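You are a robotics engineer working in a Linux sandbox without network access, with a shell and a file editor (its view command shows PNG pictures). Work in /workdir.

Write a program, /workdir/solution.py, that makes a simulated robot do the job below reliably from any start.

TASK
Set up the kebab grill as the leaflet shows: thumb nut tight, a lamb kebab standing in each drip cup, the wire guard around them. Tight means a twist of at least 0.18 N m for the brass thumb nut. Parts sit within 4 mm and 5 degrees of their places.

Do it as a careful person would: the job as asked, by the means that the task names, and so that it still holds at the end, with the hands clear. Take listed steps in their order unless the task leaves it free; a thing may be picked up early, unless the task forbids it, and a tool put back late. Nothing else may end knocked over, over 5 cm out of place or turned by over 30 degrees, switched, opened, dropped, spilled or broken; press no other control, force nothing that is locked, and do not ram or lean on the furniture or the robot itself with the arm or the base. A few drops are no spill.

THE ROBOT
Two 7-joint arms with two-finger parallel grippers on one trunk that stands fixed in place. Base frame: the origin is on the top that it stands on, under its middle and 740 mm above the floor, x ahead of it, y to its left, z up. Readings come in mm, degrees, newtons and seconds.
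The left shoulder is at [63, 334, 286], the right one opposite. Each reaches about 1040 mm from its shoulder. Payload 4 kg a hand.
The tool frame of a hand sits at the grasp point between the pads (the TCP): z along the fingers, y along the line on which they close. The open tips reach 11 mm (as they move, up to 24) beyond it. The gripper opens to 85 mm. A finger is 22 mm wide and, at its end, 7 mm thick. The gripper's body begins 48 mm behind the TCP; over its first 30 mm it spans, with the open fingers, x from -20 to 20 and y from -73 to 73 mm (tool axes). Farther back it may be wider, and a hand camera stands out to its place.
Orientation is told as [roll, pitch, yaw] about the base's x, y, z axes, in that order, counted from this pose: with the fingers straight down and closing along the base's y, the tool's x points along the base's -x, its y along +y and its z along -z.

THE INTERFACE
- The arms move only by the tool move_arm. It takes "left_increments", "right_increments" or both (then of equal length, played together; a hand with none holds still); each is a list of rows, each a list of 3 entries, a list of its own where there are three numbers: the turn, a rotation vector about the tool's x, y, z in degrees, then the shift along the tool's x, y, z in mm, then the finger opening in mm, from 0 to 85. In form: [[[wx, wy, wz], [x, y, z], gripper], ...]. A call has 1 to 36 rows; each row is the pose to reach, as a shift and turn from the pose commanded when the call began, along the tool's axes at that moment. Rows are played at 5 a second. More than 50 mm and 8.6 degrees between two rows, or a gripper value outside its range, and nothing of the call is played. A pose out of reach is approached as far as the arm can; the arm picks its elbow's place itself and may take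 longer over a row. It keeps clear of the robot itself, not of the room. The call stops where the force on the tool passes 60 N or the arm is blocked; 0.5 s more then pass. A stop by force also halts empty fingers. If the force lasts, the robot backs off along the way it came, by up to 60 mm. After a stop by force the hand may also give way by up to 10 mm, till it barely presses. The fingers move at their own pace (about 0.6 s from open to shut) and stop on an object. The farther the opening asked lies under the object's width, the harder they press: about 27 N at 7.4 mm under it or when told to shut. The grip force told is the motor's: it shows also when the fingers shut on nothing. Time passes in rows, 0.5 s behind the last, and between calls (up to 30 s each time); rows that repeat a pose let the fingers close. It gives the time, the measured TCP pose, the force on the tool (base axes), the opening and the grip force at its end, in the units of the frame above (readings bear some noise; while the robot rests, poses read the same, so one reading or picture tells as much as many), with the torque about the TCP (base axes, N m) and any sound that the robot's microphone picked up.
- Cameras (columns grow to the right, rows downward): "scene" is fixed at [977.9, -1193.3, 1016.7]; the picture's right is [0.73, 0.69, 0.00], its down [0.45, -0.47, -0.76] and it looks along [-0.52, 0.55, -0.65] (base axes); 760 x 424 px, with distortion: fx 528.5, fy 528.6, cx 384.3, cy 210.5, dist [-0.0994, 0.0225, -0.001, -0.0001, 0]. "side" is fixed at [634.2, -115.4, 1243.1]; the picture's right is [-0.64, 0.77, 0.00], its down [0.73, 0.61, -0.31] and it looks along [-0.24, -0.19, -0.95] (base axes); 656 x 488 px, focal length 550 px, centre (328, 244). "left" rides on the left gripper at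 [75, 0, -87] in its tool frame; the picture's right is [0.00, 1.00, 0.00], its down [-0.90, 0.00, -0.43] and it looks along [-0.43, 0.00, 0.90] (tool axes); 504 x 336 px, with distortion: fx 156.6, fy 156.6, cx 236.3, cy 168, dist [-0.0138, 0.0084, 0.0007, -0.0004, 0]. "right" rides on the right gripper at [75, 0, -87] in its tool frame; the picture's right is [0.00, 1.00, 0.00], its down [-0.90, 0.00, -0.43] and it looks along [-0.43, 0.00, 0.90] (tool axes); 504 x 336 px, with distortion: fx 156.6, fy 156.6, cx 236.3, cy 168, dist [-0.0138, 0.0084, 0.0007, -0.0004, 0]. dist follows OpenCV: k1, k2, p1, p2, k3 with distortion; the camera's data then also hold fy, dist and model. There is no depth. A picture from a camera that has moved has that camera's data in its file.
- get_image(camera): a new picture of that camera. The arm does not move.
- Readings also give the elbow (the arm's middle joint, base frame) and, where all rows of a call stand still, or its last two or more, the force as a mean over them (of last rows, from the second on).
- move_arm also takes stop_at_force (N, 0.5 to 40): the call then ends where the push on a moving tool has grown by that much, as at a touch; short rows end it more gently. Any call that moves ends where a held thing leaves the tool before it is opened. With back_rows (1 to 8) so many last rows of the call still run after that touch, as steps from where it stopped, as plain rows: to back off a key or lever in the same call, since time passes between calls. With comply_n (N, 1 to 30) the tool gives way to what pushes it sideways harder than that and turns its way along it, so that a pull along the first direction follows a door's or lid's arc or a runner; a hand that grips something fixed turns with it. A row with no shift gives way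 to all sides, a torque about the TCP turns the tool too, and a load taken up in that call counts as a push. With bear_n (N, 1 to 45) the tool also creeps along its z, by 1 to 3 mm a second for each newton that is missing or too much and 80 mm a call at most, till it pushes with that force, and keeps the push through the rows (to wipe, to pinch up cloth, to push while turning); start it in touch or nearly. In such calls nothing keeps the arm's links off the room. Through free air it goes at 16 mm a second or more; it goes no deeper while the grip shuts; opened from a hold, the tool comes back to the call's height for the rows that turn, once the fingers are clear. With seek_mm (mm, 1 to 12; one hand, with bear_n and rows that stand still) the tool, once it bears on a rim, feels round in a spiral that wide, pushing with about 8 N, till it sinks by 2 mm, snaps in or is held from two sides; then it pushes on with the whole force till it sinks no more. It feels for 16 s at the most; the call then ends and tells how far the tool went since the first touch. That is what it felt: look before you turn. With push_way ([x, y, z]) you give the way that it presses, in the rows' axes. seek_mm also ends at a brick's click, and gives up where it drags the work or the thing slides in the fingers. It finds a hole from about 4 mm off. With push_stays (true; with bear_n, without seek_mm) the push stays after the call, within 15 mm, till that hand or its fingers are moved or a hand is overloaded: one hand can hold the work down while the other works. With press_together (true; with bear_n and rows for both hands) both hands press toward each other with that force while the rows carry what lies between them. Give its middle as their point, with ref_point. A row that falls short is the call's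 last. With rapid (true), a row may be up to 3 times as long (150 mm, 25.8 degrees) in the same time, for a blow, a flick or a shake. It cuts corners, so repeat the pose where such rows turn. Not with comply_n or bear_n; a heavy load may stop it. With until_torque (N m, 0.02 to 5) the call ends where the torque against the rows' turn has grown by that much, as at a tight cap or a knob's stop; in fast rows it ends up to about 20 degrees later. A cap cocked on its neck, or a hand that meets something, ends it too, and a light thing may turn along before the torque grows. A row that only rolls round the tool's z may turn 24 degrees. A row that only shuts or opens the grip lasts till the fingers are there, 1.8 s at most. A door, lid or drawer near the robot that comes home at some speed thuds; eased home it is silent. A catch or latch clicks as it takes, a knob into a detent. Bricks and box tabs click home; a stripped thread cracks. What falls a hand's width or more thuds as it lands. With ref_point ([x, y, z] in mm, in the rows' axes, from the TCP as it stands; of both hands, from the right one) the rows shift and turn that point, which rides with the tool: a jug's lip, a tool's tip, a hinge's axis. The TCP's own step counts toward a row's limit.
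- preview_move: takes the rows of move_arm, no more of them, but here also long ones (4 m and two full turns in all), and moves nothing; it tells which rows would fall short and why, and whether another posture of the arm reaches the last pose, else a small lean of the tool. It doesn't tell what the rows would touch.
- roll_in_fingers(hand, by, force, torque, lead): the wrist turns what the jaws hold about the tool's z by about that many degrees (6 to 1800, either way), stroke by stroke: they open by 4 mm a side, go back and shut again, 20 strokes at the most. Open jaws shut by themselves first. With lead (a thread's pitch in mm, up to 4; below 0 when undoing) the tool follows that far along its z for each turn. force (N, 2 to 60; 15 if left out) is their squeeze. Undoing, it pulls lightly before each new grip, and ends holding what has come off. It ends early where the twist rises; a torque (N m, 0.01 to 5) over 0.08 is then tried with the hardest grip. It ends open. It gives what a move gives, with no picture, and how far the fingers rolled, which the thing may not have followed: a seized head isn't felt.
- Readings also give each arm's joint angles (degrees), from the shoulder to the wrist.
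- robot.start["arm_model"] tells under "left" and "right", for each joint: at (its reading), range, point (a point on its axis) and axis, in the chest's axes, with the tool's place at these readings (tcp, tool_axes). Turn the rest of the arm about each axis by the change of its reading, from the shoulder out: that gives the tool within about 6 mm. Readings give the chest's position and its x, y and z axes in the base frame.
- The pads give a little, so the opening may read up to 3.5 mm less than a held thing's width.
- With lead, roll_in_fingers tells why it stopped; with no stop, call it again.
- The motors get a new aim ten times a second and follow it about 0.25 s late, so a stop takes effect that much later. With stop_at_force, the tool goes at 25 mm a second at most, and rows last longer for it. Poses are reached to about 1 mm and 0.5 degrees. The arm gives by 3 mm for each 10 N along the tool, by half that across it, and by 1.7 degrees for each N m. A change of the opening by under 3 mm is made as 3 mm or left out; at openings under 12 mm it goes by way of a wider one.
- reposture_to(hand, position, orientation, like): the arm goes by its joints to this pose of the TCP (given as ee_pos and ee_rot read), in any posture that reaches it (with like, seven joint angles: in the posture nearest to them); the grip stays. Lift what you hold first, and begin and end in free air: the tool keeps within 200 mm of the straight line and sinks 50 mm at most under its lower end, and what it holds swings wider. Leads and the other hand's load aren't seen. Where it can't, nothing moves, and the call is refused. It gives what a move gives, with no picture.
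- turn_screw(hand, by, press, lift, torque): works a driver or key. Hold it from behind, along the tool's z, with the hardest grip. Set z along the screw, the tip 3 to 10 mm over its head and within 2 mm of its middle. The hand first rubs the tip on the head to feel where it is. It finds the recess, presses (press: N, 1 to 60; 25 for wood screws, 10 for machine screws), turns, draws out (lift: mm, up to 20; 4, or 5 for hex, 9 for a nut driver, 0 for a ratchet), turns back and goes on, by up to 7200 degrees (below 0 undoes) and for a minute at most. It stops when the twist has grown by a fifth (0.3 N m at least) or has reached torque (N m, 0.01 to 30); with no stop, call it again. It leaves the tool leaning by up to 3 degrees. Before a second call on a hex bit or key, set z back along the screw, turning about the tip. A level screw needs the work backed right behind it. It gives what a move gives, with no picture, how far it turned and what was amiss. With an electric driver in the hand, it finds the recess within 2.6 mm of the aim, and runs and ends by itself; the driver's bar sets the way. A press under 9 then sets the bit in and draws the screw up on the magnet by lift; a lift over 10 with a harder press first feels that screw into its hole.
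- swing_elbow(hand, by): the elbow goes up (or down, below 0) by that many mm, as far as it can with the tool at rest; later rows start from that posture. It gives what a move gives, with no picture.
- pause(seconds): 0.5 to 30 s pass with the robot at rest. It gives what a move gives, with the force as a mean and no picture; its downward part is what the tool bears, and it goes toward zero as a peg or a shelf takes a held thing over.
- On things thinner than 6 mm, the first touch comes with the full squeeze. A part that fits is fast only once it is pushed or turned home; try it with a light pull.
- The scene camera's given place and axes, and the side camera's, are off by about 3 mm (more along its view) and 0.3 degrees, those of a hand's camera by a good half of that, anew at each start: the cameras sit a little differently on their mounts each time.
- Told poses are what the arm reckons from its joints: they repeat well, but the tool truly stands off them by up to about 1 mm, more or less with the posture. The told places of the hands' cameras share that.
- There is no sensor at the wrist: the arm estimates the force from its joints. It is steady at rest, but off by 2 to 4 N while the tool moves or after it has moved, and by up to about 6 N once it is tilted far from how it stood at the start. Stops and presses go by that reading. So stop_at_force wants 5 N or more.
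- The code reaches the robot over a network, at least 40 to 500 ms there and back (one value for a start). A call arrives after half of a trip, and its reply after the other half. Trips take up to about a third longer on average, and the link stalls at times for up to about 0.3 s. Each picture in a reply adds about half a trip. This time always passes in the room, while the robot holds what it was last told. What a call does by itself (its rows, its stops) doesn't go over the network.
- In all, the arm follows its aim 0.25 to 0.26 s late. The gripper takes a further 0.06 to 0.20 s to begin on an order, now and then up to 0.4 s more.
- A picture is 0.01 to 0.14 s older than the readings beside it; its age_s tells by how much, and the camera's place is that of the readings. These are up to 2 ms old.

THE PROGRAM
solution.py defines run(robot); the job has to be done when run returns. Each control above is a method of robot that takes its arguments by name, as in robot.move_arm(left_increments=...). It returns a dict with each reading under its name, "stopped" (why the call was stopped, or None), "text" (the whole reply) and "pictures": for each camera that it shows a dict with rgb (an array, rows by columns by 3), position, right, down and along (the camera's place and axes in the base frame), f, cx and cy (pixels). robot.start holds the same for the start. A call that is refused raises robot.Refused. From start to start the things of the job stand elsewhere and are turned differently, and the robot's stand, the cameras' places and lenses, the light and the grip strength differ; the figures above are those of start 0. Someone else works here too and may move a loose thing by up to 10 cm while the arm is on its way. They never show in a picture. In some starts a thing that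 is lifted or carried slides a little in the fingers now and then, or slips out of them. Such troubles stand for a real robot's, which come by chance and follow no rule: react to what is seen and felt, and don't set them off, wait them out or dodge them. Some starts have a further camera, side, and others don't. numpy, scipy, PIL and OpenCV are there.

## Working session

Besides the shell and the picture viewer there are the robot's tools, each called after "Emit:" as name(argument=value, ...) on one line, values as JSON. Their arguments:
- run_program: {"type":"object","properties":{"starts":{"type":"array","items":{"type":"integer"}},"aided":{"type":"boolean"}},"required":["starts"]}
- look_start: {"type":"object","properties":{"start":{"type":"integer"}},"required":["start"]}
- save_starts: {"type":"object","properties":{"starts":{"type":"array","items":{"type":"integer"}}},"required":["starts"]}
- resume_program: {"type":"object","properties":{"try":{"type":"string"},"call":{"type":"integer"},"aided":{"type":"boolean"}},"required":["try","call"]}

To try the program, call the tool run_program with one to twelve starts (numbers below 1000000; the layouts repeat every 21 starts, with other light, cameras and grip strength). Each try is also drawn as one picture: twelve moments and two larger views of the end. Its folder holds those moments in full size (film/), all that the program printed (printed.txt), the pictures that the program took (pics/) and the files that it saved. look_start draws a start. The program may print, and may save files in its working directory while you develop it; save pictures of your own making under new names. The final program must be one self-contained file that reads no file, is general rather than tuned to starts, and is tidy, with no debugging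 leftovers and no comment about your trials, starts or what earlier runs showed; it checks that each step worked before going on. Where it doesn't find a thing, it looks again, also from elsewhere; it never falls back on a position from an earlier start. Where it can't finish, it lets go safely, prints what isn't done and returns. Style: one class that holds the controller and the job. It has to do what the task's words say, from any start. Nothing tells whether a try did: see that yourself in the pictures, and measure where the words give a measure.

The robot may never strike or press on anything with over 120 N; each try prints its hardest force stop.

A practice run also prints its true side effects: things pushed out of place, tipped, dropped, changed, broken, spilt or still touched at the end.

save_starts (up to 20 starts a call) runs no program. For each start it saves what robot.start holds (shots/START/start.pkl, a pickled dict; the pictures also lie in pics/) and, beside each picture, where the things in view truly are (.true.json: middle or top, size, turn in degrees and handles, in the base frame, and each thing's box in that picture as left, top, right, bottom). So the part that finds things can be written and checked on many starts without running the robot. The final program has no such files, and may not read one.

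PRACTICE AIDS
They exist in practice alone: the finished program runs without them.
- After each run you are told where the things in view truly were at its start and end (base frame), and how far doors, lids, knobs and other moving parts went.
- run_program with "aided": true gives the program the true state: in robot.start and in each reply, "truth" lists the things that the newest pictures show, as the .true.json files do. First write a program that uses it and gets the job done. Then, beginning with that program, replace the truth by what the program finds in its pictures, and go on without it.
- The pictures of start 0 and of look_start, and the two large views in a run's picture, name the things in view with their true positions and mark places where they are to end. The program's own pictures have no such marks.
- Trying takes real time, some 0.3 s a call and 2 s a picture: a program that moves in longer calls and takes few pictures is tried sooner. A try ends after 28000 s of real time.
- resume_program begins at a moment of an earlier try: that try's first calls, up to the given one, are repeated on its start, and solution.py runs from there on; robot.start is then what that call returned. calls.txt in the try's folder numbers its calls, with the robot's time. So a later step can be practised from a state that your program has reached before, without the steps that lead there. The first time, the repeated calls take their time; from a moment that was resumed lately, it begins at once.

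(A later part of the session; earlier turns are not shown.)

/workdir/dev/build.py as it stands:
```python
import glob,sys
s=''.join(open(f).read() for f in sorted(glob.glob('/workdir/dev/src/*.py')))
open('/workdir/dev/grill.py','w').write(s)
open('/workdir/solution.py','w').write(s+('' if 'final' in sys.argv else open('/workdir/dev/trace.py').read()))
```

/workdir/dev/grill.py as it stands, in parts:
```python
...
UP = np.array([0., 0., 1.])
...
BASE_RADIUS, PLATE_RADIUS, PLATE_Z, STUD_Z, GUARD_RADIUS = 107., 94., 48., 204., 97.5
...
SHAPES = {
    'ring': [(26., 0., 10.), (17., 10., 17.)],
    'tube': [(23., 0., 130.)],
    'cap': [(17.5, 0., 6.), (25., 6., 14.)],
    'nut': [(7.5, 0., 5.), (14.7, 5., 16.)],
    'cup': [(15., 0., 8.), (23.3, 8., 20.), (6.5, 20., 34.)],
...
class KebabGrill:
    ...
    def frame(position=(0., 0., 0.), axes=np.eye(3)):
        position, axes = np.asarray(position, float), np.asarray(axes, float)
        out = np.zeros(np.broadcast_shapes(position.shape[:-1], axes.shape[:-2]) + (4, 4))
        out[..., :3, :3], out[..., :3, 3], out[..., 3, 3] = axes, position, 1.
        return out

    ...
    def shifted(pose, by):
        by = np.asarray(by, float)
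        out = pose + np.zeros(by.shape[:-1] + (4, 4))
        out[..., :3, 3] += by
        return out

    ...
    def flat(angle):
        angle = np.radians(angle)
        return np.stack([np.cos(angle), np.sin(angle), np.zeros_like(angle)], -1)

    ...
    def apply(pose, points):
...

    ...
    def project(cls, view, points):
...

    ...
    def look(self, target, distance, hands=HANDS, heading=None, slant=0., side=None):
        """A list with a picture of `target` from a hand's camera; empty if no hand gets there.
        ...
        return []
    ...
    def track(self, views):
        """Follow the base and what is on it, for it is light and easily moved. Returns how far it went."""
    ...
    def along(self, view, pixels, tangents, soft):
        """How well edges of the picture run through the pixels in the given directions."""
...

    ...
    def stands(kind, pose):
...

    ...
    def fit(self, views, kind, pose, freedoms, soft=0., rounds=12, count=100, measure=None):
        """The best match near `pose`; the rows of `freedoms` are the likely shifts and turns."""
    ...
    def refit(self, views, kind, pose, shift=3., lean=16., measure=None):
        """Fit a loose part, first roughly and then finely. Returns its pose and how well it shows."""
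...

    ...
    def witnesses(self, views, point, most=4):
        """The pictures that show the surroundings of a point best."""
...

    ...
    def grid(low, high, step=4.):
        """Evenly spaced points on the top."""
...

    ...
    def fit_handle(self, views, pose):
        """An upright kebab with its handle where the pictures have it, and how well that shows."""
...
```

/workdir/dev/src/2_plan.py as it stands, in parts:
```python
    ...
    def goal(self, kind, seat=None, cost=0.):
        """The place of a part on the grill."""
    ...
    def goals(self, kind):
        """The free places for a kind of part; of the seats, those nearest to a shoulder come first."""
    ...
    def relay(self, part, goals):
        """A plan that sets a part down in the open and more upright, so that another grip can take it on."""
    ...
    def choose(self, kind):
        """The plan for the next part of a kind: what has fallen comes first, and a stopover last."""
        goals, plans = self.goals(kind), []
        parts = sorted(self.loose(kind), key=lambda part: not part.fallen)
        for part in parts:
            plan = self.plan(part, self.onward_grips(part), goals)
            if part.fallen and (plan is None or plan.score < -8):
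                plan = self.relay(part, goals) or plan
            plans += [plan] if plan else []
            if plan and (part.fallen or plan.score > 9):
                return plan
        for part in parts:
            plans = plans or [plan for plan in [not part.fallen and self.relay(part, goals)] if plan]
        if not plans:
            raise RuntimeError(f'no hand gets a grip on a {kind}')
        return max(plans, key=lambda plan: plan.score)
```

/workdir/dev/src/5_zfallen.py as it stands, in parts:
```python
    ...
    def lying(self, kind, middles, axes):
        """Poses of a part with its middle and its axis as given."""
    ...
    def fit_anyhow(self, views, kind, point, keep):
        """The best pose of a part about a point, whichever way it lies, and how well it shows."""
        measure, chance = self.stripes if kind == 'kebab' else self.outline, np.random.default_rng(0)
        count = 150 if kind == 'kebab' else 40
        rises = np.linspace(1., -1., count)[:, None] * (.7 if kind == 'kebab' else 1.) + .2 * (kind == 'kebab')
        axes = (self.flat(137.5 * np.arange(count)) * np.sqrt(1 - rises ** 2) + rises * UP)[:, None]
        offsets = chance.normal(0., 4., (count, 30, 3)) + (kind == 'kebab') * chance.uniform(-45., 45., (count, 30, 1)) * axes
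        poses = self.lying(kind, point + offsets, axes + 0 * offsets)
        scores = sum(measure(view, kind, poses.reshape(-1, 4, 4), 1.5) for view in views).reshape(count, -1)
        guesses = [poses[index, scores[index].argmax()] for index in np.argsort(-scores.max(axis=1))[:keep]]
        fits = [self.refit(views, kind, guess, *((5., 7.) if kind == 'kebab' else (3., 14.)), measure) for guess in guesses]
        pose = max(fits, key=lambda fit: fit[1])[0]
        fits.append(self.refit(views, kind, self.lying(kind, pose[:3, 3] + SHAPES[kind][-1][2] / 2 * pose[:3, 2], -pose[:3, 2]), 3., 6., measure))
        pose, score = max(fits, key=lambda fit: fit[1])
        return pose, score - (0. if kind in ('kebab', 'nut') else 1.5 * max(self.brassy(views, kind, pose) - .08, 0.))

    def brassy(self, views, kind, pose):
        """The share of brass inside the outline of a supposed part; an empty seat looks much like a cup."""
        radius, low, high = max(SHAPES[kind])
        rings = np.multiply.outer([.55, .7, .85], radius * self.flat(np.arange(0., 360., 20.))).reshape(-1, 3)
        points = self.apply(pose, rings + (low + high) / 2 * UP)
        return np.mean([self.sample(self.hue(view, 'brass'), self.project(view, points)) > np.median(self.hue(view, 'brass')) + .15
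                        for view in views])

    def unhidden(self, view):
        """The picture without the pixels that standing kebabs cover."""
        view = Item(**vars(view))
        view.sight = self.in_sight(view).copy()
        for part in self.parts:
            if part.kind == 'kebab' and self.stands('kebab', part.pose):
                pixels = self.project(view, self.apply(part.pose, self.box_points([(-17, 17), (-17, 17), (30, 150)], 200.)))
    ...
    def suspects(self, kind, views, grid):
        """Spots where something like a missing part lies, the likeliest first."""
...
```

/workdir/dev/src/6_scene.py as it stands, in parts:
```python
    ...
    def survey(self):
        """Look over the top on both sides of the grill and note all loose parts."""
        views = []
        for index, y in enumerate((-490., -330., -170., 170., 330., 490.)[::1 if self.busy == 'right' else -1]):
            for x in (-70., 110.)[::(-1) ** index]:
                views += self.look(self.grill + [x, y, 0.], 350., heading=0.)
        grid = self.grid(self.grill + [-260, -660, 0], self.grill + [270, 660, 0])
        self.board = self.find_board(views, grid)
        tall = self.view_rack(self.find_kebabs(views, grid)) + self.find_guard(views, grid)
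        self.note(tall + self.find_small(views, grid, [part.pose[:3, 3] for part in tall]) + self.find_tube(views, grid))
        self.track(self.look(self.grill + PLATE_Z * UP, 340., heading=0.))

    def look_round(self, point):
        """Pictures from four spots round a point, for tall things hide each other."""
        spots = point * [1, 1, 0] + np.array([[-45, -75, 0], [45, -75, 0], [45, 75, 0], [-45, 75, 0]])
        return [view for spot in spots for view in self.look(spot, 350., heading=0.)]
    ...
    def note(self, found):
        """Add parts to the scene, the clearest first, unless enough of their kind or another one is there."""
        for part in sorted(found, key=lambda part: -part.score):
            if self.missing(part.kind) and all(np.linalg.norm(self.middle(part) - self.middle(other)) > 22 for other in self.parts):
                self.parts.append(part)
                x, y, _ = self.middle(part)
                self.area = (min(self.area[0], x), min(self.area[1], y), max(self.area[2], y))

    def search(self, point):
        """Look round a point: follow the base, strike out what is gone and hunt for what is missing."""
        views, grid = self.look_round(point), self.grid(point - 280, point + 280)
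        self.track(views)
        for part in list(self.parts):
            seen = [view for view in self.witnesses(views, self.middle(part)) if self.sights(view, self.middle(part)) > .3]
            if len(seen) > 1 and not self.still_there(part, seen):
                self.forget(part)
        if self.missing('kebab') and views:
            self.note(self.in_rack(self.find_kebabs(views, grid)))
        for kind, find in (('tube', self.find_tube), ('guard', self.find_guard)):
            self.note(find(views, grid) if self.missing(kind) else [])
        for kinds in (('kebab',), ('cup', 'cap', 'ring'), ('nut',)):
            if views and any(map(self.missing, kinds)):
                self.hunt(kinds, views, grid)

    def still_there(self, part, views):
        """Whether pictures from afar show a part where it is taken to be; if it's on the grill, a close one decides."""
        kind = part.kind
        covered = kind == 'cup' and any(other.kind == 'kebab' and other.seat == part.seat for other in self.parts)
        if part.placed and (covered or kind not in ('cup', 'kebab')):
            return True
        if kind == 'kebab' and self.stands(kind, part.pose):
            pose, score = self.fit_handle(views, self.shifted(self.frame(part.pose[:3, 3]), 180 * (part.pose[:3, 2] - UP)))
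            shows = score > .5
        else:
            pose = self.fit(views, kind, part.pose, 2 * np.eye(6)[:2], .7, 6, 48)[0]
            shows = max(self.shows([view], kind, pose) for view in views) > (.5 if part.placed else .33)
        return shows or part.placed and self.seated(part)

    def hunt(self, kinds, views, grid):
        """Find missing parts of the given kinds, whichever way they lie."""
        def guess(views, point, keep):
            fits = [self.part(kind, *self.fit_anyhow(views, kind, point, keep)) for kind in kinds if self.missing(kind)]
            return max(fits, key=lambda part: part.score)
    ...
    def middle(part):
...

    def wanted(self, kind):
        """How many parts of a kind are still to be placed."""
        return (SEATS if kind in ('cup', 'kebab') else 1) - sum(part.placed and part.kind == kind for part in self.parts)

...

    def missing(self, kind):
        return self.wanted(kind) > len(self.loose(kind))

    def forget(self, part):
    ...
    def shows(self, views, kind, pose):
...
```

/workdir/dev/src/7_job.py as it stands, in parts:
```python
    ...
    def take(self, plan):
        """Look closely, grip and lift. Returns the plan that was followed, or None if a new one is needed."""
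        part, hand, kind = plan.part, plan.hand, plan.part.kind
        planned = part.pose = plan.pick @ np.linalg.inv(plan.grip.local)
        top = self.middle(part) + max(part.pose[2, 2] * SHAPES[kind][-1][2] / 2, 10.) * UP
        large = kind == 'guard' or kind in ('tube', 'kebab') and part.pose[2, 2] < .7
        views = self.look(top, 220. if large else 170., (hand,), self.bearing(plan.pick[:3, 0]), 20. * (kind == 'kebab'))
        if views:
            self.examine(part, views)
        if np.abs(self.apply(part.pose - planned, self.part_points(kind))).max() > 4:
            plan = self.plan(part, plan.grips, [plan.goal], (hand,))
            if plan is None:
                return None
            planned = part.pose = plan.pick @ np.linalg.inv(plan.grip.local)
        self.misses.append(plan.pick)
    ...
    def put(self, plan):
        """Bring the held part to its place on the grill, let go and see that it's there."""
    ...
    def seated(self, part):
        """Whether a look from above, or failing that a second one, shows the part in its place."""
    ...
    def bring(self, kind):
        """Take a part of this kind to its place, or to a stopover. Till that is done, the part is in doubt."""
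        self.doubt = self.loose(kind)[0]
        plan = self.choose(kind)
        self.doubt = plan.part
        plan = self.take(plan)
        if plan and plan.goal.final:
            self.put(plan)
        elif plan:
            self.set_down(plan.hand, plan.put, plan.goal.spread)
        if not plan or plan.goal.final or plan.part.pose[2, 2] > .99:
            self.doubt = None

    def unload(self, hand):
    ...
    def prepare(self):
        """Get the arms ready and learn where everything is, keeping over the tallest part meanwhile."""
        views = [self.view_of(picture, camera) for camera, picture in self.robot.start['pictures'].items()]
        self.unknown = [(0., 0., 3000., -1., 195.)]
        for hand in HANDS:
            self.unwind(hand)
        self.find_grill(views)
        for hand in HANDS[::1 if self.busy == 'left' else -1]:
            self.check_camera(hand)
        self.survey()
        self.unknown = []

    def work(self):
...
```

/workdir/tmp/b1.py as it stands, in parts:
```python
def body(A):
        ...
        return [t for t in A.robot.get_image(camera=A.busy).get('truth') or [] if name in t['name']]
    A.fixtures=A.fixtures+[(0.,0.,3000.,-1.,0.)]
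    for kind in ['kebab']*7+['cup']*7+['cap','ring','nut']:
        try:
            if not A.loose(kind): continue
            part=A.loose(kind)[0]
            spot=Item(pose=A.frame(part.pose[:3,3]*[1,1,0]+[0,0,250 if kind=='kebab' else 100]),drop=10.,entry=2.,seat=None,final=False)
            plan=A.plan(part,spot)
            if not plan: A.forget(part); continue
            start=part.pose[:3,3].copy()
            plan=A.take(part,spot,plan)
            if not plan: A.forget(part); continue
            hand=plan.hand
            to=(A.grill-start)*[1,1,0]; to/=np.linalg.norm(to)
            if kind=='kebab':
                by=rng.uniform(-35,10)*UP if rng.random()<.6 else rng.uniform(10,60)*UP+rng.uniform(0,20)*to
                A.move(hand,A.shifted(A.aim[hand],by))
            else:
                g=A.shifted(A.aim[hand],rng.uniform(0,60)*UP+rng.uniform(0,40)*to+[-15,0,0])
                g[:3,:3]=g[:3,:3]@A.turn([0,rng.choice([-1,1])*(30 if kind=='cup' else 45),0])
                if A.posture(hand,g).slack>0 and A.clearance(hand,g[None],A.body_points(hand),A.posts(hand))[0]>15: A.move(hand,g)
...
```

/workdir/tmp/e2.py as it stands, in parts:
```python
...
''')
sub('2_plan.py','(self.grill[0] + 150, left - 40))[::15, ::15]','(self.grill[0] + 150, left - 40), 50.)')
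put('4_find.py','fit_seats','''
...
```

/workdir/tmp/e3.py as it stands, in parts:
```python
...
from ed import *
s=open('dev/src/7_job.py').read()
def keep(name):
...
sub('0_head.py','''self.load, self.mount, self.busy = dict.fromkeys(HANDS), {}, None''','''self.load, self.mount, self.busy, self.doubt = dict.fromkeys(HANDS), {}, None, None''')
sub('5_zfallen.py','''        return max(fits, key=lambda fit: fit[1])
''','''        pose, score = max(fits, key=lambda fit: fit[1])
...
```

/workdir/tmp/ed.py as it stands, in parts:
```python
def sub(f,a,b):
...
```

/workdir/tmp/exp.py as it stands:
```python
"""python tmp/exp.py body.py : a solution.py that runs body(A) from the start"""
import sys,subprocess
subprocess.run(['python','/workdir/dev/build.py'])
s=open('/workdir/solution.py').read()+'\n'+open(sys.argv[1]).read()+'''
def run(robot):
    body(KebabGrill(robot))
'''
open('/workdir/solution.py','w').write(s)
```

```bash
cd /workdir/tmp && cp -r ../dev/src ../dev/src_035pre && cat > e1.py <<'E'
from ed import *
sub('5_zfallen.py','''        pose = max(fits, key=lambda fit: fit[1])[0]
        fits.append(self.refit(views, kind, self.lying(kind, pose[:3, 3] + SHAPES[kind][-1][2] / 2 * pose[:3, 2], -pose[:3, 2]), 3., 6., measure))
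        pose, score = max(fits, key=lambda fit: fit[1])
        return pose, score - (0. if kind in ('kebab', 'nut') else 1.5 * max(self.brassy(views, kind, pose) - .08, 0.))
''','''        pose, score = max(fits, key=lambda fit: fit[1])
        flipped = self.lying(kind, pose[:3, 3] + SHAPES[kind][-1][2] / 2 * pose[:3, 2], -pose[:3, 2])
        fits = sorted([(pose, score), self.refit(views, kind, flipped, 3., 6., measure)], key=lambda fit: fit[0][2, 2])
        pose, score = max(fits, key=lambda fit: fit[1])
        if kind == 'nut' and abs(pose[2, 2]) > .85:
            pose = fits[not self.collared(views, fits[0][0])][0]
        if kind == 'kebab':
            return pose, score
        brass = self.brassy(views, kind, pose)
        return pose, score - (max(.7 - brass, 0.) / 2 if kind == 'nut' else 1.5 * max(brass - .08, 0.))

    def collared(self, views, pose):
        """Whether the faint rim of the nut's collar shows, as it does when the nut lies upside down."""
        rim = self.apply(pose, SHAPES['nut'][0][0] * self.flat(np.arange(0., 360., 12.)))
        rims = [(view, self.project(view, rim)) for view in views]
        return np.mean([self.along(view, rim, np.roll(rim, 1, axis=0) - np.roll(rim, -1, axis=0), 0.) for view, rim in rims]) > .07
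''')
sub('5_zfallen.py','''supposed part; an empty seat looks much like a cup."""''','''supposed part; an empty seat looks much like a cup or the nut."""''')
sub('6_scene.py','''        self.track(self.look(self.grill + PLATE_Z * UP, 340., heading=0.))

    def look_round''','''        self.track(self.look(self.grill + PLATE_Z * UP, 340., heading=0.))
        self.unknown = []
        self.hunt(views, grid)

    def look_round''')
sub('7_job.py','''        self.survey()
        self.unknown = []
''','''        self.survey()
''')
sub('6_scene.py','''        for kinds in (('kebab',), ('cup', 'cap', 'ring'), ('nut',)):
            if views and any(map(self.missing, kinds)):
                self.hunt(kinds, views, grid)
''','''        self.hunt(views, grid)
''')
put('6_scene.py','still_there','''
    def still_there(self, part, views):
        """Whether pictures from afar show a part where it is taken to be; if not, a close one decides."""
        kind = part.kind
        covered = kind == 'cup' and any(other.kind == 'kebab' and other.seat == part.seat for other in self.parts)
        if part.placed and (covered or kind not in ('cup', 'kebab')) or self.appears(part, views):
            return True
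        if part.placed:
            return self.seated(part)
        close = self.look(self.top(part), 260., slant=20. * (kind == 'kebab'))
        return not close or self.appears(part, close)

    def appears(self, part, views):
        if part.kind == 'kebab' and self.stands('kebab', part.pose):
            return self.fit_handle(views, self.shifted(self.frame(part.pose[:3, 3]), 180 * (part.pose[:3, 2] - UP)))[1] > .5
        pose = self.fit(views, part.kind, part.pose, 2 * np.eye(6)[:2], .7, 6, 48)[0]
        return max(self.shows([view], part.kind, pose) for view in views) > (.5 if part.placed else .33)
''')
put('6_scene.py','hunt','''
    def hunt(self, views, grid):
        """Find the small parts and the kebabs that are missing, whichever way they lie."""
        for kinds in (('kebab',), ('cup', 'cap', 'ring'), ('nut',)):
            spots = self.suspects(kinds[0], views, grid) if views and any(map(self.missing, kinds)) else []
            guesses = [self.guess(kinds, self.witnesses(views, spot, 3), spot, 2) for spot in spots if self.witnesses(views, spot)]
            guesses = [part for part in guesses if part.score > .2 and self.apart(part, self.parts)]
            found, centre = [], grid.mean(axis=(0, 1))
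            for rough in sorted(guesses, key=lambda part: np.linalg.norm(self.middle(part) - centre) / 1500 - part.score)[:4]:
                if any(map(self.missing, kinds)) and self.apart(rough, found):
                    found.append(self.inspect(kinds, rough))
                    self.note([part for part in found[-1:] if part.score > .5])
            self.note([part for part in found if part.score > .33])

    def guess(self, kinds, views, point, keep):
        fits = [self.part(kind, *self.fit_anyhow(views, kind, point, keep)) for kind in kinds if self.missing(kind)]
        return max(fits, key=lambda part: part.score)

    def inspect(self, kinds, rough):
        """A roughly known part as it shows from three sides."""
        point = self.middle(rough)
        self.parts.append(rough)
        try:
            views = [view for side in (0., 120., 240.)
                     for view in self.look(point, 260. if kinds[0] == 'kebab' else 190., slant=25., side=side)]
        finally:
            self.forget(rough)
        part = self.guess(kinds, views, point, 5) if len(views) > 1 else rough
        part.fallen = True
        return part

    def apart(self, part, others):
        return all(np.linalg.norm(self.middle(part) - self.middle(other)) > 22 for other in others)
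''')
sub('6_scene.py','''            if self.missing(part.kind) and all(np.linalg.norm(self.middle(part) - self.middle(other)) > 22 for other in self.parts):''','''            if self.missing(part.kind) and self.apart(part, self.parts):''')
sub('6_scene.py','''    def wanted(self, kind):''','''    def top(self, part):
        return self.middle(part) + max(part.pose[2, 2] * SHAPES[part.kind][-1][2] / 2, 10.) * UP

    def wanted(self, kind):''')
sub('7_job.py','''        top = self.middle(part) + max(part.pose[2, 2] * SHAPES[kind][-1][2] / 2, 10.) * UP
        large =''','''        large =''')
sub('7_job.py','''self.look(top, 220. if large''','''self.look(self.top(part), 220. if large''')
sub('2_plan.py','''        """The plan for the next part of a kind: what has fallen comes first, and a stopover last."""''','''        """The plan for the next part of a kind: what has fallen comes first. Failing a direct way, the part goes
        to a stopover, and failing that, a small part that is in the way does."""''')
sub('2_plan.py','''        if not plans:
            raise''','''        for other in self.beside(self.middle(parts[0])):
            if other.kind != kind and other.kind in ('ring', 'cap', 'nut', 'cup'):
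                plans = plans or [plan for plan in [self.relay(other, self.goals(other.kind))] if plan]
        if not plans:
            raise''')
sub('6_scene.py','''    def missing(self, kind):''','''    def beside(self, point):
        """The loose parts close to a point, the nearest first."""
        parts = sorted((part for part in self.parts if not part.placed), key=lambda part: np.linalg.norm(self.middle(part) - point))
        return [part for part in parts if np.linalg.norm(self.middle(part) - point) < 70]

    def missing(self, kind):''')
sub('7_job.py','''        """Take a part of this kind to its place, or to a stopover. Till that is done, the part is in doubt."""''','''        """Take a part of this kind to its place, or to a stopover. Till that is done, the part is in doubt,
        and then whatever may have leant on it."""''')
sub('7_job.py','''        self.doubt = plan.part
        plan = self.take(plan)''','''        self.doubt, origin = plan.part, self.middle(plan.part)
        plan = self.take(plan)''')
sub('7_job.py','''        if not plan or plan.goal.final or plan.part.pose[2, 2] > .99:
            self.doubt = None
''','''        if not plan:
            self.doubt = None
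        elif plan.goal.final or plan.part.pose[2, 2] > .99:
            self.doubt = next((part for part in self.beside(origin) if part.fallen and abs(part.pose[2, 2]) < .98), None)
''')
E
python e1.py && python ../dev/build.py && sed -i "s/^CASES\[1\]=.*//" n2.py && python n2.py
```

```text
034_start13 (57, 58, 59) nut 180 -> tilt 177 0.61   other way 0 0.61 [ 343.3 -507.9   18.4]
034_start5 (48, 49, 50) nut -1 -> tilt 175 0.62   other way 0 0.62 [ 359.8 -399.    19. ]
034_start5 (57, 58, 59) nut 180 -> tilt 178 0.69   other way 0 0.69 [ 311.2 -324.4   18.5]
034_start19 (45, 46, 47) nut 54 -> tilt 55 0.58   other way 123 0.37 [ 301.8 -568.1   23.5]
034_start19 (52, 53, 54) nut 54 -> tilt 55 0.59   other way 122 0.35 [ 301.9 -568.1   23.3]
033_start5 (128, 129, 130) nut 180 -> tilt 175 0.61   other way 0 0.59 [ 112.8 -424.2    9. ]
033_start19 (137, 138, 139) nut 90 -> tilt 92 0.43   other way 90 0.35 [ 248.7 -697.4   14.7]
033_start5 (121, 122, 123) ring 0 -> tilt 3 0.78   other way 180 0.67 [ 210.6 -172.8   19.1]
033_start19 (130, 131, 132) ring 0 -> tilt 3 0.69   other way 180 0.57 [ 216.1 -427.    19.2]
033_start13 (129, 130, 131) ring 106 -> tilt 107 0.59   other way 73 0.44 [ 335.7 -418.9   24.4]
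033_start13 (122, 123, 124) cap 0 -> tilt 2 0.84   other way 175 0.55 [ 277.3 -552.5   16.9]
033_start19 (123, 124, 125) cap 18 -> tilt 18 0.77   other way 171 0.46 [ 153.1 -464.1   12.4]
```

```bash
cd /workdir && sed -i "s/^DROPS=.*/DROPS={'cup':2,'kebab':3}/" tmp/b2.py && python tmp/exp.py tmp/b2.py
```

```text
(no output)
```

Emit:
run_program(starts=[5,13,19], aided=true)

```text
start 5: the program ran to its end; ended at 2304 s after 1121 calls; force stops 0; side effects: none; picture: runs/035_start5/film.png
truly, at the start (base frame, mm): orange grill base middle [245.0, 0.0, 102.0], turned 90.0 degrees; ceramic ring middle [215.0, -179.0, 19.0], turned 90.0 degrees; glass tube middle [274.0, -487.0, 65.0], turned -142.0 degrees; tube cap middle [152.0, -268.0, 9.0], turned 178.0 degrees; drip cup middle [401.0, -390.0, 27.0], turned -177.0 degrees; lamb kebab middle [383.0, 171.0, 100.0], turned 90.0 degrees; drip cup middle [372.0, -493.0, 17.0], turned 128.0 degrees; lamb kebab middle [323.0, 168.0, 100.0], turned 140.0 degrees; drip cup middle [375.0, -253.0, 27.0], turned 90.0 degrees; lamb kebab middle [263.0, 171.0, 100.0], turned -170.0 degrees; drip cup middle [436.0, -151.0, 21.0], turned -103.0 degrees; lamb kebab middle [207.0, 167.0, 100.0], turned -120.0 degrees; drip cup middle [279.0, -397.0, 27.0], turned 94.0 degrees; lamb kebab middle [357.0, 219.0, 100.0], turned -70.0 degrees; drip cup middle [176.0, -341.0, 27.0], turned -175.0 degrees; lamb kebab middle [297.0, 223.0, 100.0], turned -20.0 degrees
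truly, at the end (base frame, mm): orange grill base middle [245.0, 0.0, 102.0], turned 90.0 degrees; ceramic ring middle [244.0, 0.0, 56.0], turned -50.0 degrees; glass tube middle [244.0, 0.0, 123.0], turned -22.0 degrees; tube cap middle [244.0, 0.0, 189.0], turned 178.0 degrees; drip cup middle [203.0, 18.0, 116.0], turned -49.0 degrees; lamb kebab middle [227.0, 33.0, 137.0], turned 135.0 degrees; drip cup middle [231.0, -66.0, 65.0], turned 165.0 degrees; lamb kebab middle [307.0, -2.0, 148.0], turned 16.0 degrees; drip cup middle [286.0, -53.0, 65.0], turned 51.0 degrees; lamb kebab middle [290.0, -49.0, 148.0], turned 72.0 degrees; drip cup middle [312.0, 0.0, 65.0], turned -116.0 degrees; lamb kebab middle [198.0, -56.0, 79.0], turned 53.0 degrees; drip cup middle [182.0, -31.0, 67.0], turned -73.0 degrees; lamb kebab middle [171.0, -9.0, 145.0], turned 39.0 degrees; drip cup middle [278.0, 48.0, 73.0], turned -177.0 degrees; lamb kebab middle [175.0, -46.0, 151.0], turned -143.0 degrees
DROP cup [ 274. -330.   79.] t 754
DROP cup [ 362. -215.   61.] t 940
DROP kebab [209. 166.  55.] t 1112
DROP kebab [299. 225.  70.] t 1144
DROP kebab [303. 228.  70.] t 1304
Not done: 1 guard (the grill was moved)

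start 13: the program ran to its end; ended at 2463 s after 997 calls; force stops 0; side effects: grill cup4 on the floor; picture: runs/035_start13/film.png
truly, at the start (base frame, mm): orange grill base middle [345.0, -300.0, 102.0], turned 90.0 degrees; ceramic ring middle [315.0, -479.0, 19.0], turned 90.0 degrees; glass tube middle [362.0, -693.0, 75.0], turned -137.0 degrees; tube cap middle [279.0, -550.0, 17.0], turned 163.0 degrees; drip cup middle [233.0, -630.0, 17.0], turned 138.0 degrees; lamb kebab middle [483.0, -129.0, 100.0], turned 90.0 degrees; drip cup middle [443.0, -627.0, 27.0], turned -139.0 degrees; lamb kebab middle [423.0, -132.0, 100.0], turned 140.0 degrees; drip cup middle [509.0, -557.0, 27.0], turned -88.0 degrees; lamb kebab middle [363.0, -129.0, 100.0], turned -170.0 degrees; drip cup middle [533.0, -486.0, 22.0], turned -129.0 degrees; lamb kebab middle [307.0, -133.0, 100.0], turned -120.0 degrees; drip cup middle [477.0, -728.0, 27.0], turned 1.0 degrees; lamb kebab middle [457.0, -81.0, 100.0], turned -70.0 degrees; drip cup middle [327.0, -781.0, 17.0], turned 70.0 degrees; lamb kebab middle [397.0, -77.0, 100.0], turned -20.0 degrees
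truly, at the end (base frame, mm): orange grill base middle [345.0, -300.0, 102.0], turned 90.0 degrees; ceramic ring middle [345.0, -300.0, 56.0], turned 161.0 degrees; glass tube middle [345.0, -300.0, 123.0], turned -176.0 degrees; tube cap middle [345.0, -300.0, 189.0], turned -47.0 degrees; drip cup middle [388.0, -353.0, 65.0], turned 127.0 degrees; lamb kebab middle [483.0, -129.0, 100.0], turned 90.0 degrees; drip cup middle [388.0, -247.0, 65.0], turned -119.0 degrees; lamb kebab middle [423.0, -132.0, 100.0], turned 140.0 degrees; drip cup middle [413.0, -299.0, 65.0], turned -89.0 degrees; lamb kebab middle [363.0, -129.0, 100.0], turned -170.0 degrees; drip cup middle [284.0, -330.0, 65.0], turned -72.0 degrees; lamb kebab middle [307.0, -133.0, 100.0], turned -120.0 degrees; drip cup middle [589.0, -1286.0, -723.0], turned -179.0 degrees; lamb kebab middle [457.0, -81.0, 100.0], turned -70.0 degrees; drip cup middle [330.0, -367.0, 65.0], turned 120.0 degrees; lamb kebab middle [397.0, -77.0, 100.0], turned -20.0 degrees
DROP cup [ 470. -614.   84.] t 580
DROP cup [ 394. -553.  117.] t 660
Not done: 1 cup, 7 kebab, 1 guard (no hand gets a grip on a cup)

start 19: the program ran to its end; ended at 4220 s after 1829 calls; force stops 0; side effects: kebab2 broken; kebab4 broken; picture: runs/035_start19/film.png
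truly, at the start (base frame, mm): orange grill base middle [245.0, -250.0, 102.0], turned 90.0 degrees; ceramic ring middle [215.0, -429.0, 19.0], turned 90.0 degrees; glass tube middle [221.0, -678.0, 75.0], turned -169.0 degrees; tube cap middle [215.0, -503.0, 17.0], turned 90.0 degrees; drip cup middle [433.0, -599.0, 22.0], turned -108.0 degrees; lamb kebab middle [383.0, -79.0, 100.0], turned 90.0 degrees; drip cup middle [433.0, -700.0, 18.0], turned 5.0 degrees; lamb kebab middle [323.0, -82.0, 100.0], turned 140.0 degrees; drip cup middle [375.0, -503.0, 27.0], turned 90.0 degrees; lamb kebab middle [263.0, -79.0, 100.0], turned -170.0 degrees; drip cup middle [428.0, -340.0, 17.0], turned 107.0 degrees; lamb kebab middle [207.0, -83.0, 100.0], turned -120.0 degrees; drip cup middle [311.0, -611.0, 27.0], turned 74.0 degrees; lamb kebab middle [357.0, -31.0, 100.0], turned -70.0 degrees; drip cup middle [149.0, -695.0, 17.0], turned -120.0 degrees; lamb kebab middle [297.0, -27.0, 100.0], turned -20.0 degrees
truly, at the end (base frame, mm): orange grill base middle [245.0, -250.0, 102.0], turned 90.0 degrees; ceramic ring middle [245.0, -250.0, 56.0], turned 131.0 degrees; glass tube middle [245.0, -249.0, 123.0], turned 108.0 degrees; tube cap middle [246.0, -250.0, 189.0], turned 100.0 degrees; drip cup middle [183.0, -279.0, 65.0], turned 9.0 degrees; lamb kebab middle [121.0, -262.0, 12.0], turned -9.0 degrees; drip cup middle [288.0, -196.0, 65.0], turned 49.0 degrees; lamb kebab middle [286.0, -305.0, 148.0], turned -65.0 degrees; drip cup middle [314.0, -250.0, 65.0], turned 57.0 degrees; lamb kebab middle [75.0, -257.0, 29.0], turned -47.0 degrees; drip cup middle [230.0, -183.0, 65.0], turned -116.0 degrees; lamb kebab middle [234.0, -313.0, 148.0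], turned 66.0 degrees; drip cup middle [99.0, -215.0, 24.0], turned -121.0 degrees; lamb kebab middle [224.0, -182.0, 148.0], turned 36.0 degrees; drip cup middle [287.0, -303.0, 65.0], turned -90.0 degrees; lamb kebab middle [181.0, -284.0, 148.0], turned 27.0 degrees
DROP cup [ 287. -496.   61.] t 572
solution.py:1237: RuntimeWarning: divide by zero encountered in divide
  enter, leave = np.sort([(z - points[..., 2]) / rays[..., 2] for z in (low + .3, high - .3)], axis=0)
solution.py:1238: RuntimeWarning: invalid value encountered in multiply
  passing = points + np.clip(nearest, np.maximum(enter, 0), leave)[..., None] * rays
DROP cup [ 149. -695.   30.] t 936
DROP kebab [298. -24.  55.] t 1233
DROP kebab [ 203. -126.   96.] t 1396
DROP kebab [ 289. -194.  102.] t 2129
Not done: 2 kebab, 1 guard (no hand gets a grip on a kebab)
```

```bash
cd /workdir; for r in runs/035_start5; do echo $r; grep "choose\|-- \|!!" $r/log.txt | grep -v "^.*track" | cut -c1-230 | tail -n +5; done
```

```text
runs/035_start5
[354|24] lower height 3.5 op 27.5 F [1.3, 0.4, 0.3] stop stopped in row 9 (right hand) !! HIGH
[589|25] == choose cup[ 401.5 -390.7    9.4]/2 seat 2 right score 15.6 lean 20>22 
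[639|27] == choose cup[ 371.7 -493.9    0.6]/3 seat 5 right score 15.2 lean 19>22 
[677|28] == choose cup[ 294.4 -250.6    8.3]/3 seat 3 right score 14.8 lean 16>15 
[720|29] == choose cup[ 277.6 -396.1    8.3]/3 seat 4 left score 13.9 lean 30>30 
[757|30] !! follow raised RuntimeError('the left hand was stopped on its way (let go)')
[760|30] -- unload 55 cup[ 274.2 -330.2   79.1]/21
[811|43] -- search [ 268.4 -328.6   95. ] 63 fallen ['cup[ 383.6 -334.4   11.4]/2'] missing []
[811|43] == choose cup[ 383.6 -334.4   11.4]/2 seat 4 left score 14.1 lean 22>22 
[870|44] == choose cup[ 173.7 -340.1    8.5]/3 seat 1 left score 15.7 lean 24>22 
[914|45] == choose cup[ 374.6 -253.6    9.3]/1 seat 6 left score 15.8 lean 23>22 
[943|46] !! follow raised RuntimeError('the left hand was stopped on its way (let go)')
[946|46] -- unload 73 cup[ 362.3 -214.9   60.7]/2
[1004|57] -- search [ 361.8 -215.1   77.7] 84 fallen ['cup[ 362.5 -212.1   11. ]/6'] missing []
[1004|57] == choose cup[ 362.5 -212.1   11. ]/6 seat 6 left score 15.8 lean 16>22 
[1046|59] == choose cup[ 429.4 -150.     5.4]/22 seat 0 right score 14.5 lean 37>15 
[1091|60] == choose kebab[208.6 164.6  10. ]/0 seat 2 left score 15.8 lean 15>15 
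[1115|60] !! take raised RuntimeError('the kebab slipped out')
[1118|60] -- unload 94 kebab[208.5 166.5  54.7]/0
[1128|62] -- search [208.6 166.6 144.7] 98 fallen [] missing []
[1128|62] == choose kebab[298.4 225.4  10. ]/0 seat 2 left score 15.9 lean 15>15 
[1147|63] !! take raised RuntimeError('the kebab slipped out')
[1150|63] -- unload 100 kebab[299.3 225.4  70.3]/0
[1166|64] -- search [299.4 225.3 160.3] 105 fallen [] missing []
[1166|64] == choose kebab[209.2 165.6  10. ]/0 seat 2 left score 15.8 lean 15>15 
[1203|65] == choose kebab[235.9 225.4  10. ]/0 seat 5 left score 16.0 lean 15>15 
[1240|67] == choose kebab[358.1 217.5  10. ]/0 seat 3 left score 15.8 lean 15>15 
[1282|69] == choose kebab[302.  227.8  10. ]/0 seat 4 left score 15.9 lean 15>15 
[1308|69] !! take raised RuntimeError('the kebab slipped out')
[1311|70] -- unload 122 kebab[303.2 228.1  69.8]/0
[1342|76] -- search [302.9 228.  159.8] 129 fallen ['kebab[293.7 220.8  43.6]/102'] missing []
[1342|82] == choose kebab[293.7 220.8  43.6]/102 RELAY kebab[ 190.  -170.    23.5]/90 left score 0.5 lean 14>15 ODD w27
[1374|84] !! follow raised RuntimeError('the left hand was stopped on its way (stopped in row 12 (left hand): the held thing left the tool; the commanded pose is now the measured one)')
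[1390|85] -- set_down 131 kebab[294.2 219.3  46.9]/102
[1390|85] -- unload 131 kebab[294.2 219.3  46.9]/102
[1439|94] -- search [303.8 306.7  27.6] 140 fallen ['kebab[291.9 219.   44.3]/102'] missing []
[1439|102] == choose kebab[291.9 219.   44.3]/102 RELAY kebab[ 190.  -170.    23.5]/90 left score 0.8 lean 15>0 ODD w27
[1484|104] -- set_down 142 kebab[ 190.4 -170.3   23.3]/90
[1526|112] -- search [ 280.4 -170.1   23.7] 152 fallen ['kebab[ 190.1 -168.3   22.1]/91'] missing []
[1526|113] == choose kebab[ 190.1 -168.3   22.1]/91 seat 4 right score 7.3 lean 53>38 ODD w12
[1568|114] lower height 26.5 op 12.8 F [-2.6, -1.5, -0.6] stop stopped in row 8 (right ha !! HIGH
[1587|114] lower height 25.3 op 12.8 F [-1.7, -1.2, -0.6] stop stopped in row 5 (right ha !! HIGH
[1606|115] == choose kebab[380.  172.5  10. ]/0 seat 1 left score 16.1 lean 15>15 
[1645|116] == choose kebab[260.2 172.5  10. ]/0 seat 6 left score 16.0 lean 15>15 
[1685|117] == choose kebab[320.5 166.8  10. ]/0 seat 0 left score 15.9 lean 15>15 
[1728|119] == choose guard[253.3 489.8   0.3]/1 seat None left score 7.9 lean 1>0 
[1753|120] !! bring raised RuntimeError('the grill was moved')
[1768|120] -- set_down 175 guard[255.5 488.2   2.6]/2
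[1768|120] -- unload 175 guard[255.5 488.2   2.6]/2
[1778|122] -- search [253.4 488.7  76.6] 179 fallen [] missing []
[1778|122] == choose guard[250.9 491.1   0.6]/0 seat None left score 7.9 lean 0>0 
[1816|124] lower height 37.3 op 4.5 F [0.2, 0.1, 1.1] stop stopped in row 20 (left hand): !! HIGH
[1824|124] lower height 30.7 op 4.5 F [-0.6, -1.6, 2.4] stop stopped in row 6 (left hand) !! HIGH
[1832|125] lower height 39.6 op 5.1 F [-1.7, -1.7, 0.7] stop stopped in row 2 (left hand) !! HIGH
[1844|125] lower height 23.9 op 5.1 F [-1.0, 0.5, 1.7] stop stopped in row 7 (left hand): !! HIGH
[1852|126] lower height 35.9 op 5.6 F [0.5, -0.7, 0.2] stop stopped in row 2 (left hand): !! HIGH
[1866|126] lower height 27.7 op 5.1 F [0.2, -0.3, 0.7] stop stopped in row 5 (left hand): !! HIGH
[1867|126] !! bring raised RuntimeError('the guard does not go into its place')
[1882|127] -- set_down 184 guard[263.6 484.2  -1.5]/6
[1882|127] -- unload 184 guard[263.6 484.2  -1.5]/6
[1892|129] -- search [256.5 486.6  72.1] 188 fallen [] missing []
[1892|129] == choose guard[247.9 490.8   0.6]/0 seat None left score 7.9 lean 0>0 
[1930|130] lower height 50.5 op 5.6 F [-0.7, -1.9, 0.9] stop stopped in row 19 (left hand !! HIGH
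[1936|130] lower height 32.0 op 6.1 F [-1.3, -0.8, 1.1] stop stopped in row 6 (left hand) !! HIGH
[1943|131] lower height 39.5 op 6.7 F [0.4, 0.6, -0.1] stop stopped in row 3 (left hand): !! HIGH
[1962|131] lower height 34.1 op 6.4 F [-0.1, -0.5, 2.3] stop stopped in row 5 (left hand) !! HIGH
[1969|132] lower height 42.9 op 8.0 F [0.7, -0.4, -1.0] stop stopped in row 2 (left hand) !! HIGH
[1988|132] lower height 33.3 op 8.0 F [-2.0, -1.4, 1.8] stop stopped in row 4 (left hand) !! HIGH
[1990|132] !! bring raised RuntimeError('the guard does not go into its place')
[2006|133] -- set_down 193 guard[267.9 490.   -4.9]/9
[2006|133] -- unload 193 guard[267.9 490.   -4.9]/9
[2017|136] -- search [256.3 490.6  68.2] 197 fallen [] missing []
[2017|136] == choose guard[244.1 492.    0.7]/1 seat None left score 7.9 lean 1>0 
[2041|137] !! bring raised RuntimeError('the grill was moved')
[2057|138] -- set_down 200 guard[244.1 490.7   2.9]/1
[2057|138] -- unload 200 guard[244.1 490.7   2.9]/1
[2066|139] -- search [242.7 490.6  76.9] 204 fallen [] missing []
[2066|140] == choose guard[239.3 491.9   0.5]/0 seat None left score 8.0 lean 0>0 
[2089|141] !! bring raised RuntimeError('the grill was moved')
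[2105|141] -- set_down 207 guard[242.5 489.7   2.5]/2
[2105|141] -- unload 207 guard[242.5 489.7   2.5]/2
[2115|143] -- search [240.7 490.5  76.5] 211 fallen [] missing []
[2115|143] == choose guard[237.7 493.2   0.5]/0 seat None left score 8.0 lean 0>0 
[2140|145] !! bring raised RuntimeError('the grill was moved')
[2156|145] -- set_down 214 guard[240.3 492.1   2.1]/2
[2156|145] -- unload 214 guard[240.3 492.1   2.1]/2
[2165|146] -- search [238.2 491.9  76.1] 218 fallen [] missing []
[2165|147] == choose guard[235.2 493.5   0.5]/0 seat None left score 8.1 lean 0>0 
[2188|148] !! bring raised RuntimeError('the grill was moved')
[2203|148] -- set_down 221 guard[238.3 491.5   2.2]/2
[2203|148] -- unload 221 guard[238.3 491.5   2.2]/2
[2212|150] -- search [236.3 491.4  76.2] 225 fallen [] missing []
[2212|150] == choose guard[232.8 493.6   0.6]/1 seat None left score 8.1 lean 1>0 
[2233|152] !! bring raised RuntimeError('the grill was moved')
[2250|152] -- set_down 228 guard[236.9 492.4   2.5]/1
[2250|152] -- unload 228 guard[236.9 492.4   2.5]/1
[2258|154] -- search [235.  492.4  76.5] 232 fallen [] missing []
[2258|154] == choose guard[231.7 494.4   0.6]/1 seat None left score 8.1 lean 1>0 
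[2283|156] !! bring raised RuntimeError('the grill was moved')
```

View /workdir/runs/035_start5/film.png

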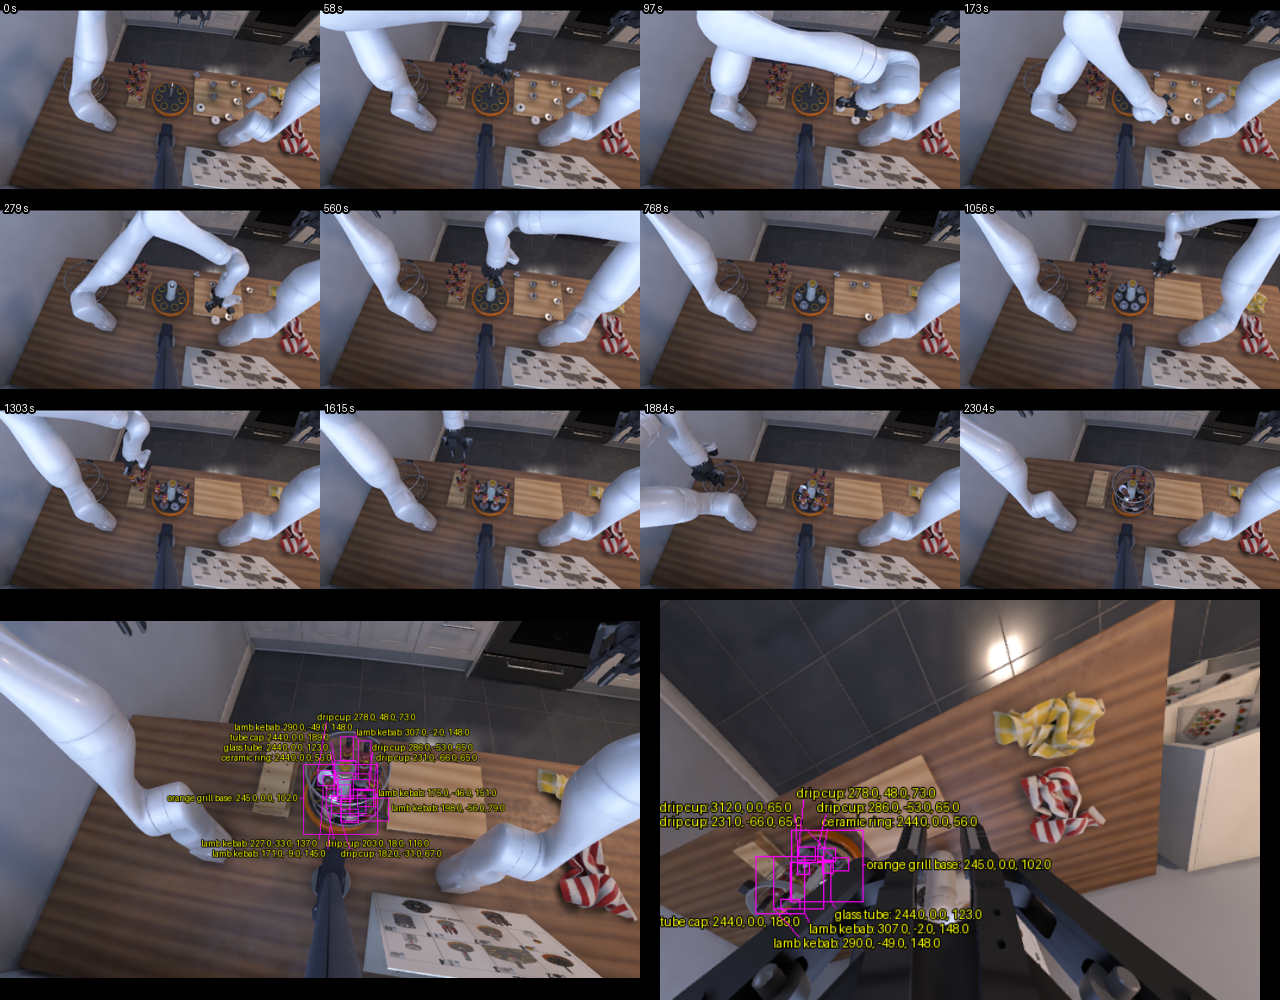

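```bash
cd /workdir && for r in runs/035* runs/034* runs/032*; do echo $r $(ls $r/*.pkl | wc -l) $(stat -c %y $r/001*.pkl | cut -c12-19) $(stat -c %y $r/film.png | cut -c12-19) $(tail -1 $r/log.txt | cut -c1-60); done; grep track runs/035_start5/log.txt | tail -42 | cut -c1-100; df -h /workdir | tail -1
```

```text
runs/035_start13 256 03:44:52 00:00:00 [2463|657] END ring:0 tube:0 cap:0 nut:0 cup:1 kebab:7 guard
runs/035_start19 447 03:44:49 00:00:00 [4220|690] END ring:0 tube:0 cap:0 nut:0 cup:0 kebab:2 guard
runs/035_start5 235 03:44:54 00:00:00 [2304|156] END ring:0 tube:0 cap:0 nut:0 cup:0 kebab:0 guard
runs/034_start13 189 02:53:33 00:00:00 [1626|283] END ring:0 tube:0 cap:0 nut:1 cup:7 kebab:7 guard
runs/034_start19 96 02:53:27 00:00:00 [681|167] END ring:0 tube:0 cap:0 nut:1 cup:7 kebab:7 guard:
runs/034_start5 167 02:53:35 00:00:00 [1916|307] END ring:0 tube:0 cap:0 nut:1 cup:7 kebab:7 guard
runs/032_start0 101 00:52:41 00:00:00 [916|41] END ring:0 tube:0 cap:0 nut:0 cup:2 kebab:7 guard:1
runs/032_start11 108 00:52:49 00:00:00 [1223|42] END ring:0 tube:0 cap:0 nut:0 cup:0 kebab:0 guard:
runs/032_start16 29 00:53:26 00:00:00 [179|20] END ring:0 tube:0 cap:1 nut:1 cup:7 kebab:7 guard:1
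runs/032_start2 29 00:53:19 00:00:00 [172|21] END ring:1 tube:1 cap:1 nut:1 cup:7 kebab:7 guard:1
runs/032_start3 208 00:52:53 00:00:00 [1706|90] END ring:0 tube:0 cap:0 nut:0 cup:0 kebab:0 guard:
runs/032_start8 193 00:52:46 00:00:00 [1522|83] END ring:0 tube:0 cap:0 nut:0 cup:0 kebab:1 guard:
[1184|65] track 109 [245.2   1.3   0. ] -0.1 went 0.4 
[1203|65] track 110 [244.8   1.1   0. ] -0.1 went 0.4 
[1222|67] track 114 [244.7   1.    0. ] 0.0 went 0.2 
[1240|67] track 115 [244.5   1.4   0. ] -0.3 went 0.7 
[1264|69] track 119 [245.4   1.5   0. ] -0.3 went 1.0 
[1282|69] track 120 [245.5   1.4   0. ] -0.3 went 0.2 
[1322|71] track 123 [245.6   0.9   0. ] 0.1 went 0.9 
[1404|86] track 132 [245.5   1.2   0. ] -0.2 went 0.6 
[1410|86] track 136 [245.    1.3   0. ] -0.3 went 0.7 
[1415|87] track 137 [244.8   1.6   0. ] -0.3 went 0.4 
[1500|105] track 143 [245.    1.6   0. ] -0.4 went 0.2 
[1509|105] track 149 [245.5   1.    0. ] -0.1 went 1.2 
[1557|114] track 155 [243.7   1.2   0. ] -0.7 went 2.4 
[1588|114] track 156 [243.8   0.9   0. ] -0.6 went 0.4 
[1606|115] track 157 [244.7   0.6   0. ] -0.2 went 1.3 
[1628|115] track 161 [245.8   1.1   0. ] -0.1 went 1.2 
[1645|115] track 162 [245.4   0.5   0. ] 0.0 went 0.9 
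[1669|117] track 166 [245.1   0.8   0. ] -0.6 went 1.0 
[1685|117] track 167 [245.1   0.8   0. ] -0.6 went 0.1 
[1710|118] track 171 [245.7   1.3   0. ] -0.6 went 0.8 
[1728|118] track 172 [245.1   1.6   0. ] -0.3 went 1.0 
[1753|120] track 175 [237.6 -11.2   0. ] -19.7 went 34.2 !! MOVED
[1778|121] track 176 [245.4   0.1   0. ] -0.7 went 32.8 !! MOVED
[1803|124] track 182 [244.9   0.1   0. ] -0.2 went 0.9 
[1826|125] track 183 [244.5   0.5   0. ] 0.8 went 1.6 
[1845|126] track 184 [244.2   1.2   0. ] -0.8 went 2.4 
[1892|128] track 185 [244.2   1.2   0. ] -0.8 went 0.0 
[1918|130] track 191 [244.2   1.2   0. ] -0.8 went 0.0 
[1938|131] track 192 [244.2   1.2   0. ] -0.8 went 0.0 
[1963|132] track 193 [244.2   1.2   0. ] -0.8 went 0.0 
[2017|135] track 194 [244.2   1.2   0. ] -0.8 went 0.0 
[2041|137] track 200 [239.5 -11.    0. ] -18.8 went 31.1 !! MOVED
[2066|139] track 201 [239.5 -11.    0. ] -18.8 went 0.0 
[2089|141] track 207 [242.   -6.4   0. ] -33.7 went 20.2 !! MOVED
[2115|143] track 208 [242.   -6.4   0. ] -33.7 went 0.0 
[2140|145] track 214 [239.3  -6.9   0. ] -46.7 went 15.9 !! MOVED
[2165|146] track 215 [239.3  -6.9   0. ] -46.7 went 0.0 
[2188|148] track 221 [235.5  -4.    0. ] -61.2 went 19.2 !! MOVED
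[2212|149] track 222 [235.5  -4.    0. ] -61.2 went 0.0 
[2233|152] track 228 [240.8  -9.1   0. ] -70.4 went 16.6 !! MOVED
[2258|153] track 229 [240.8  -9.1   0. ] -70.4 went 0.0 
[2283|156] track 235 [233.3  -1.1   0. ] -84.0 went 24.6 !! MOVED
/dev/vda        252G  4.9G   77G   6% /
```

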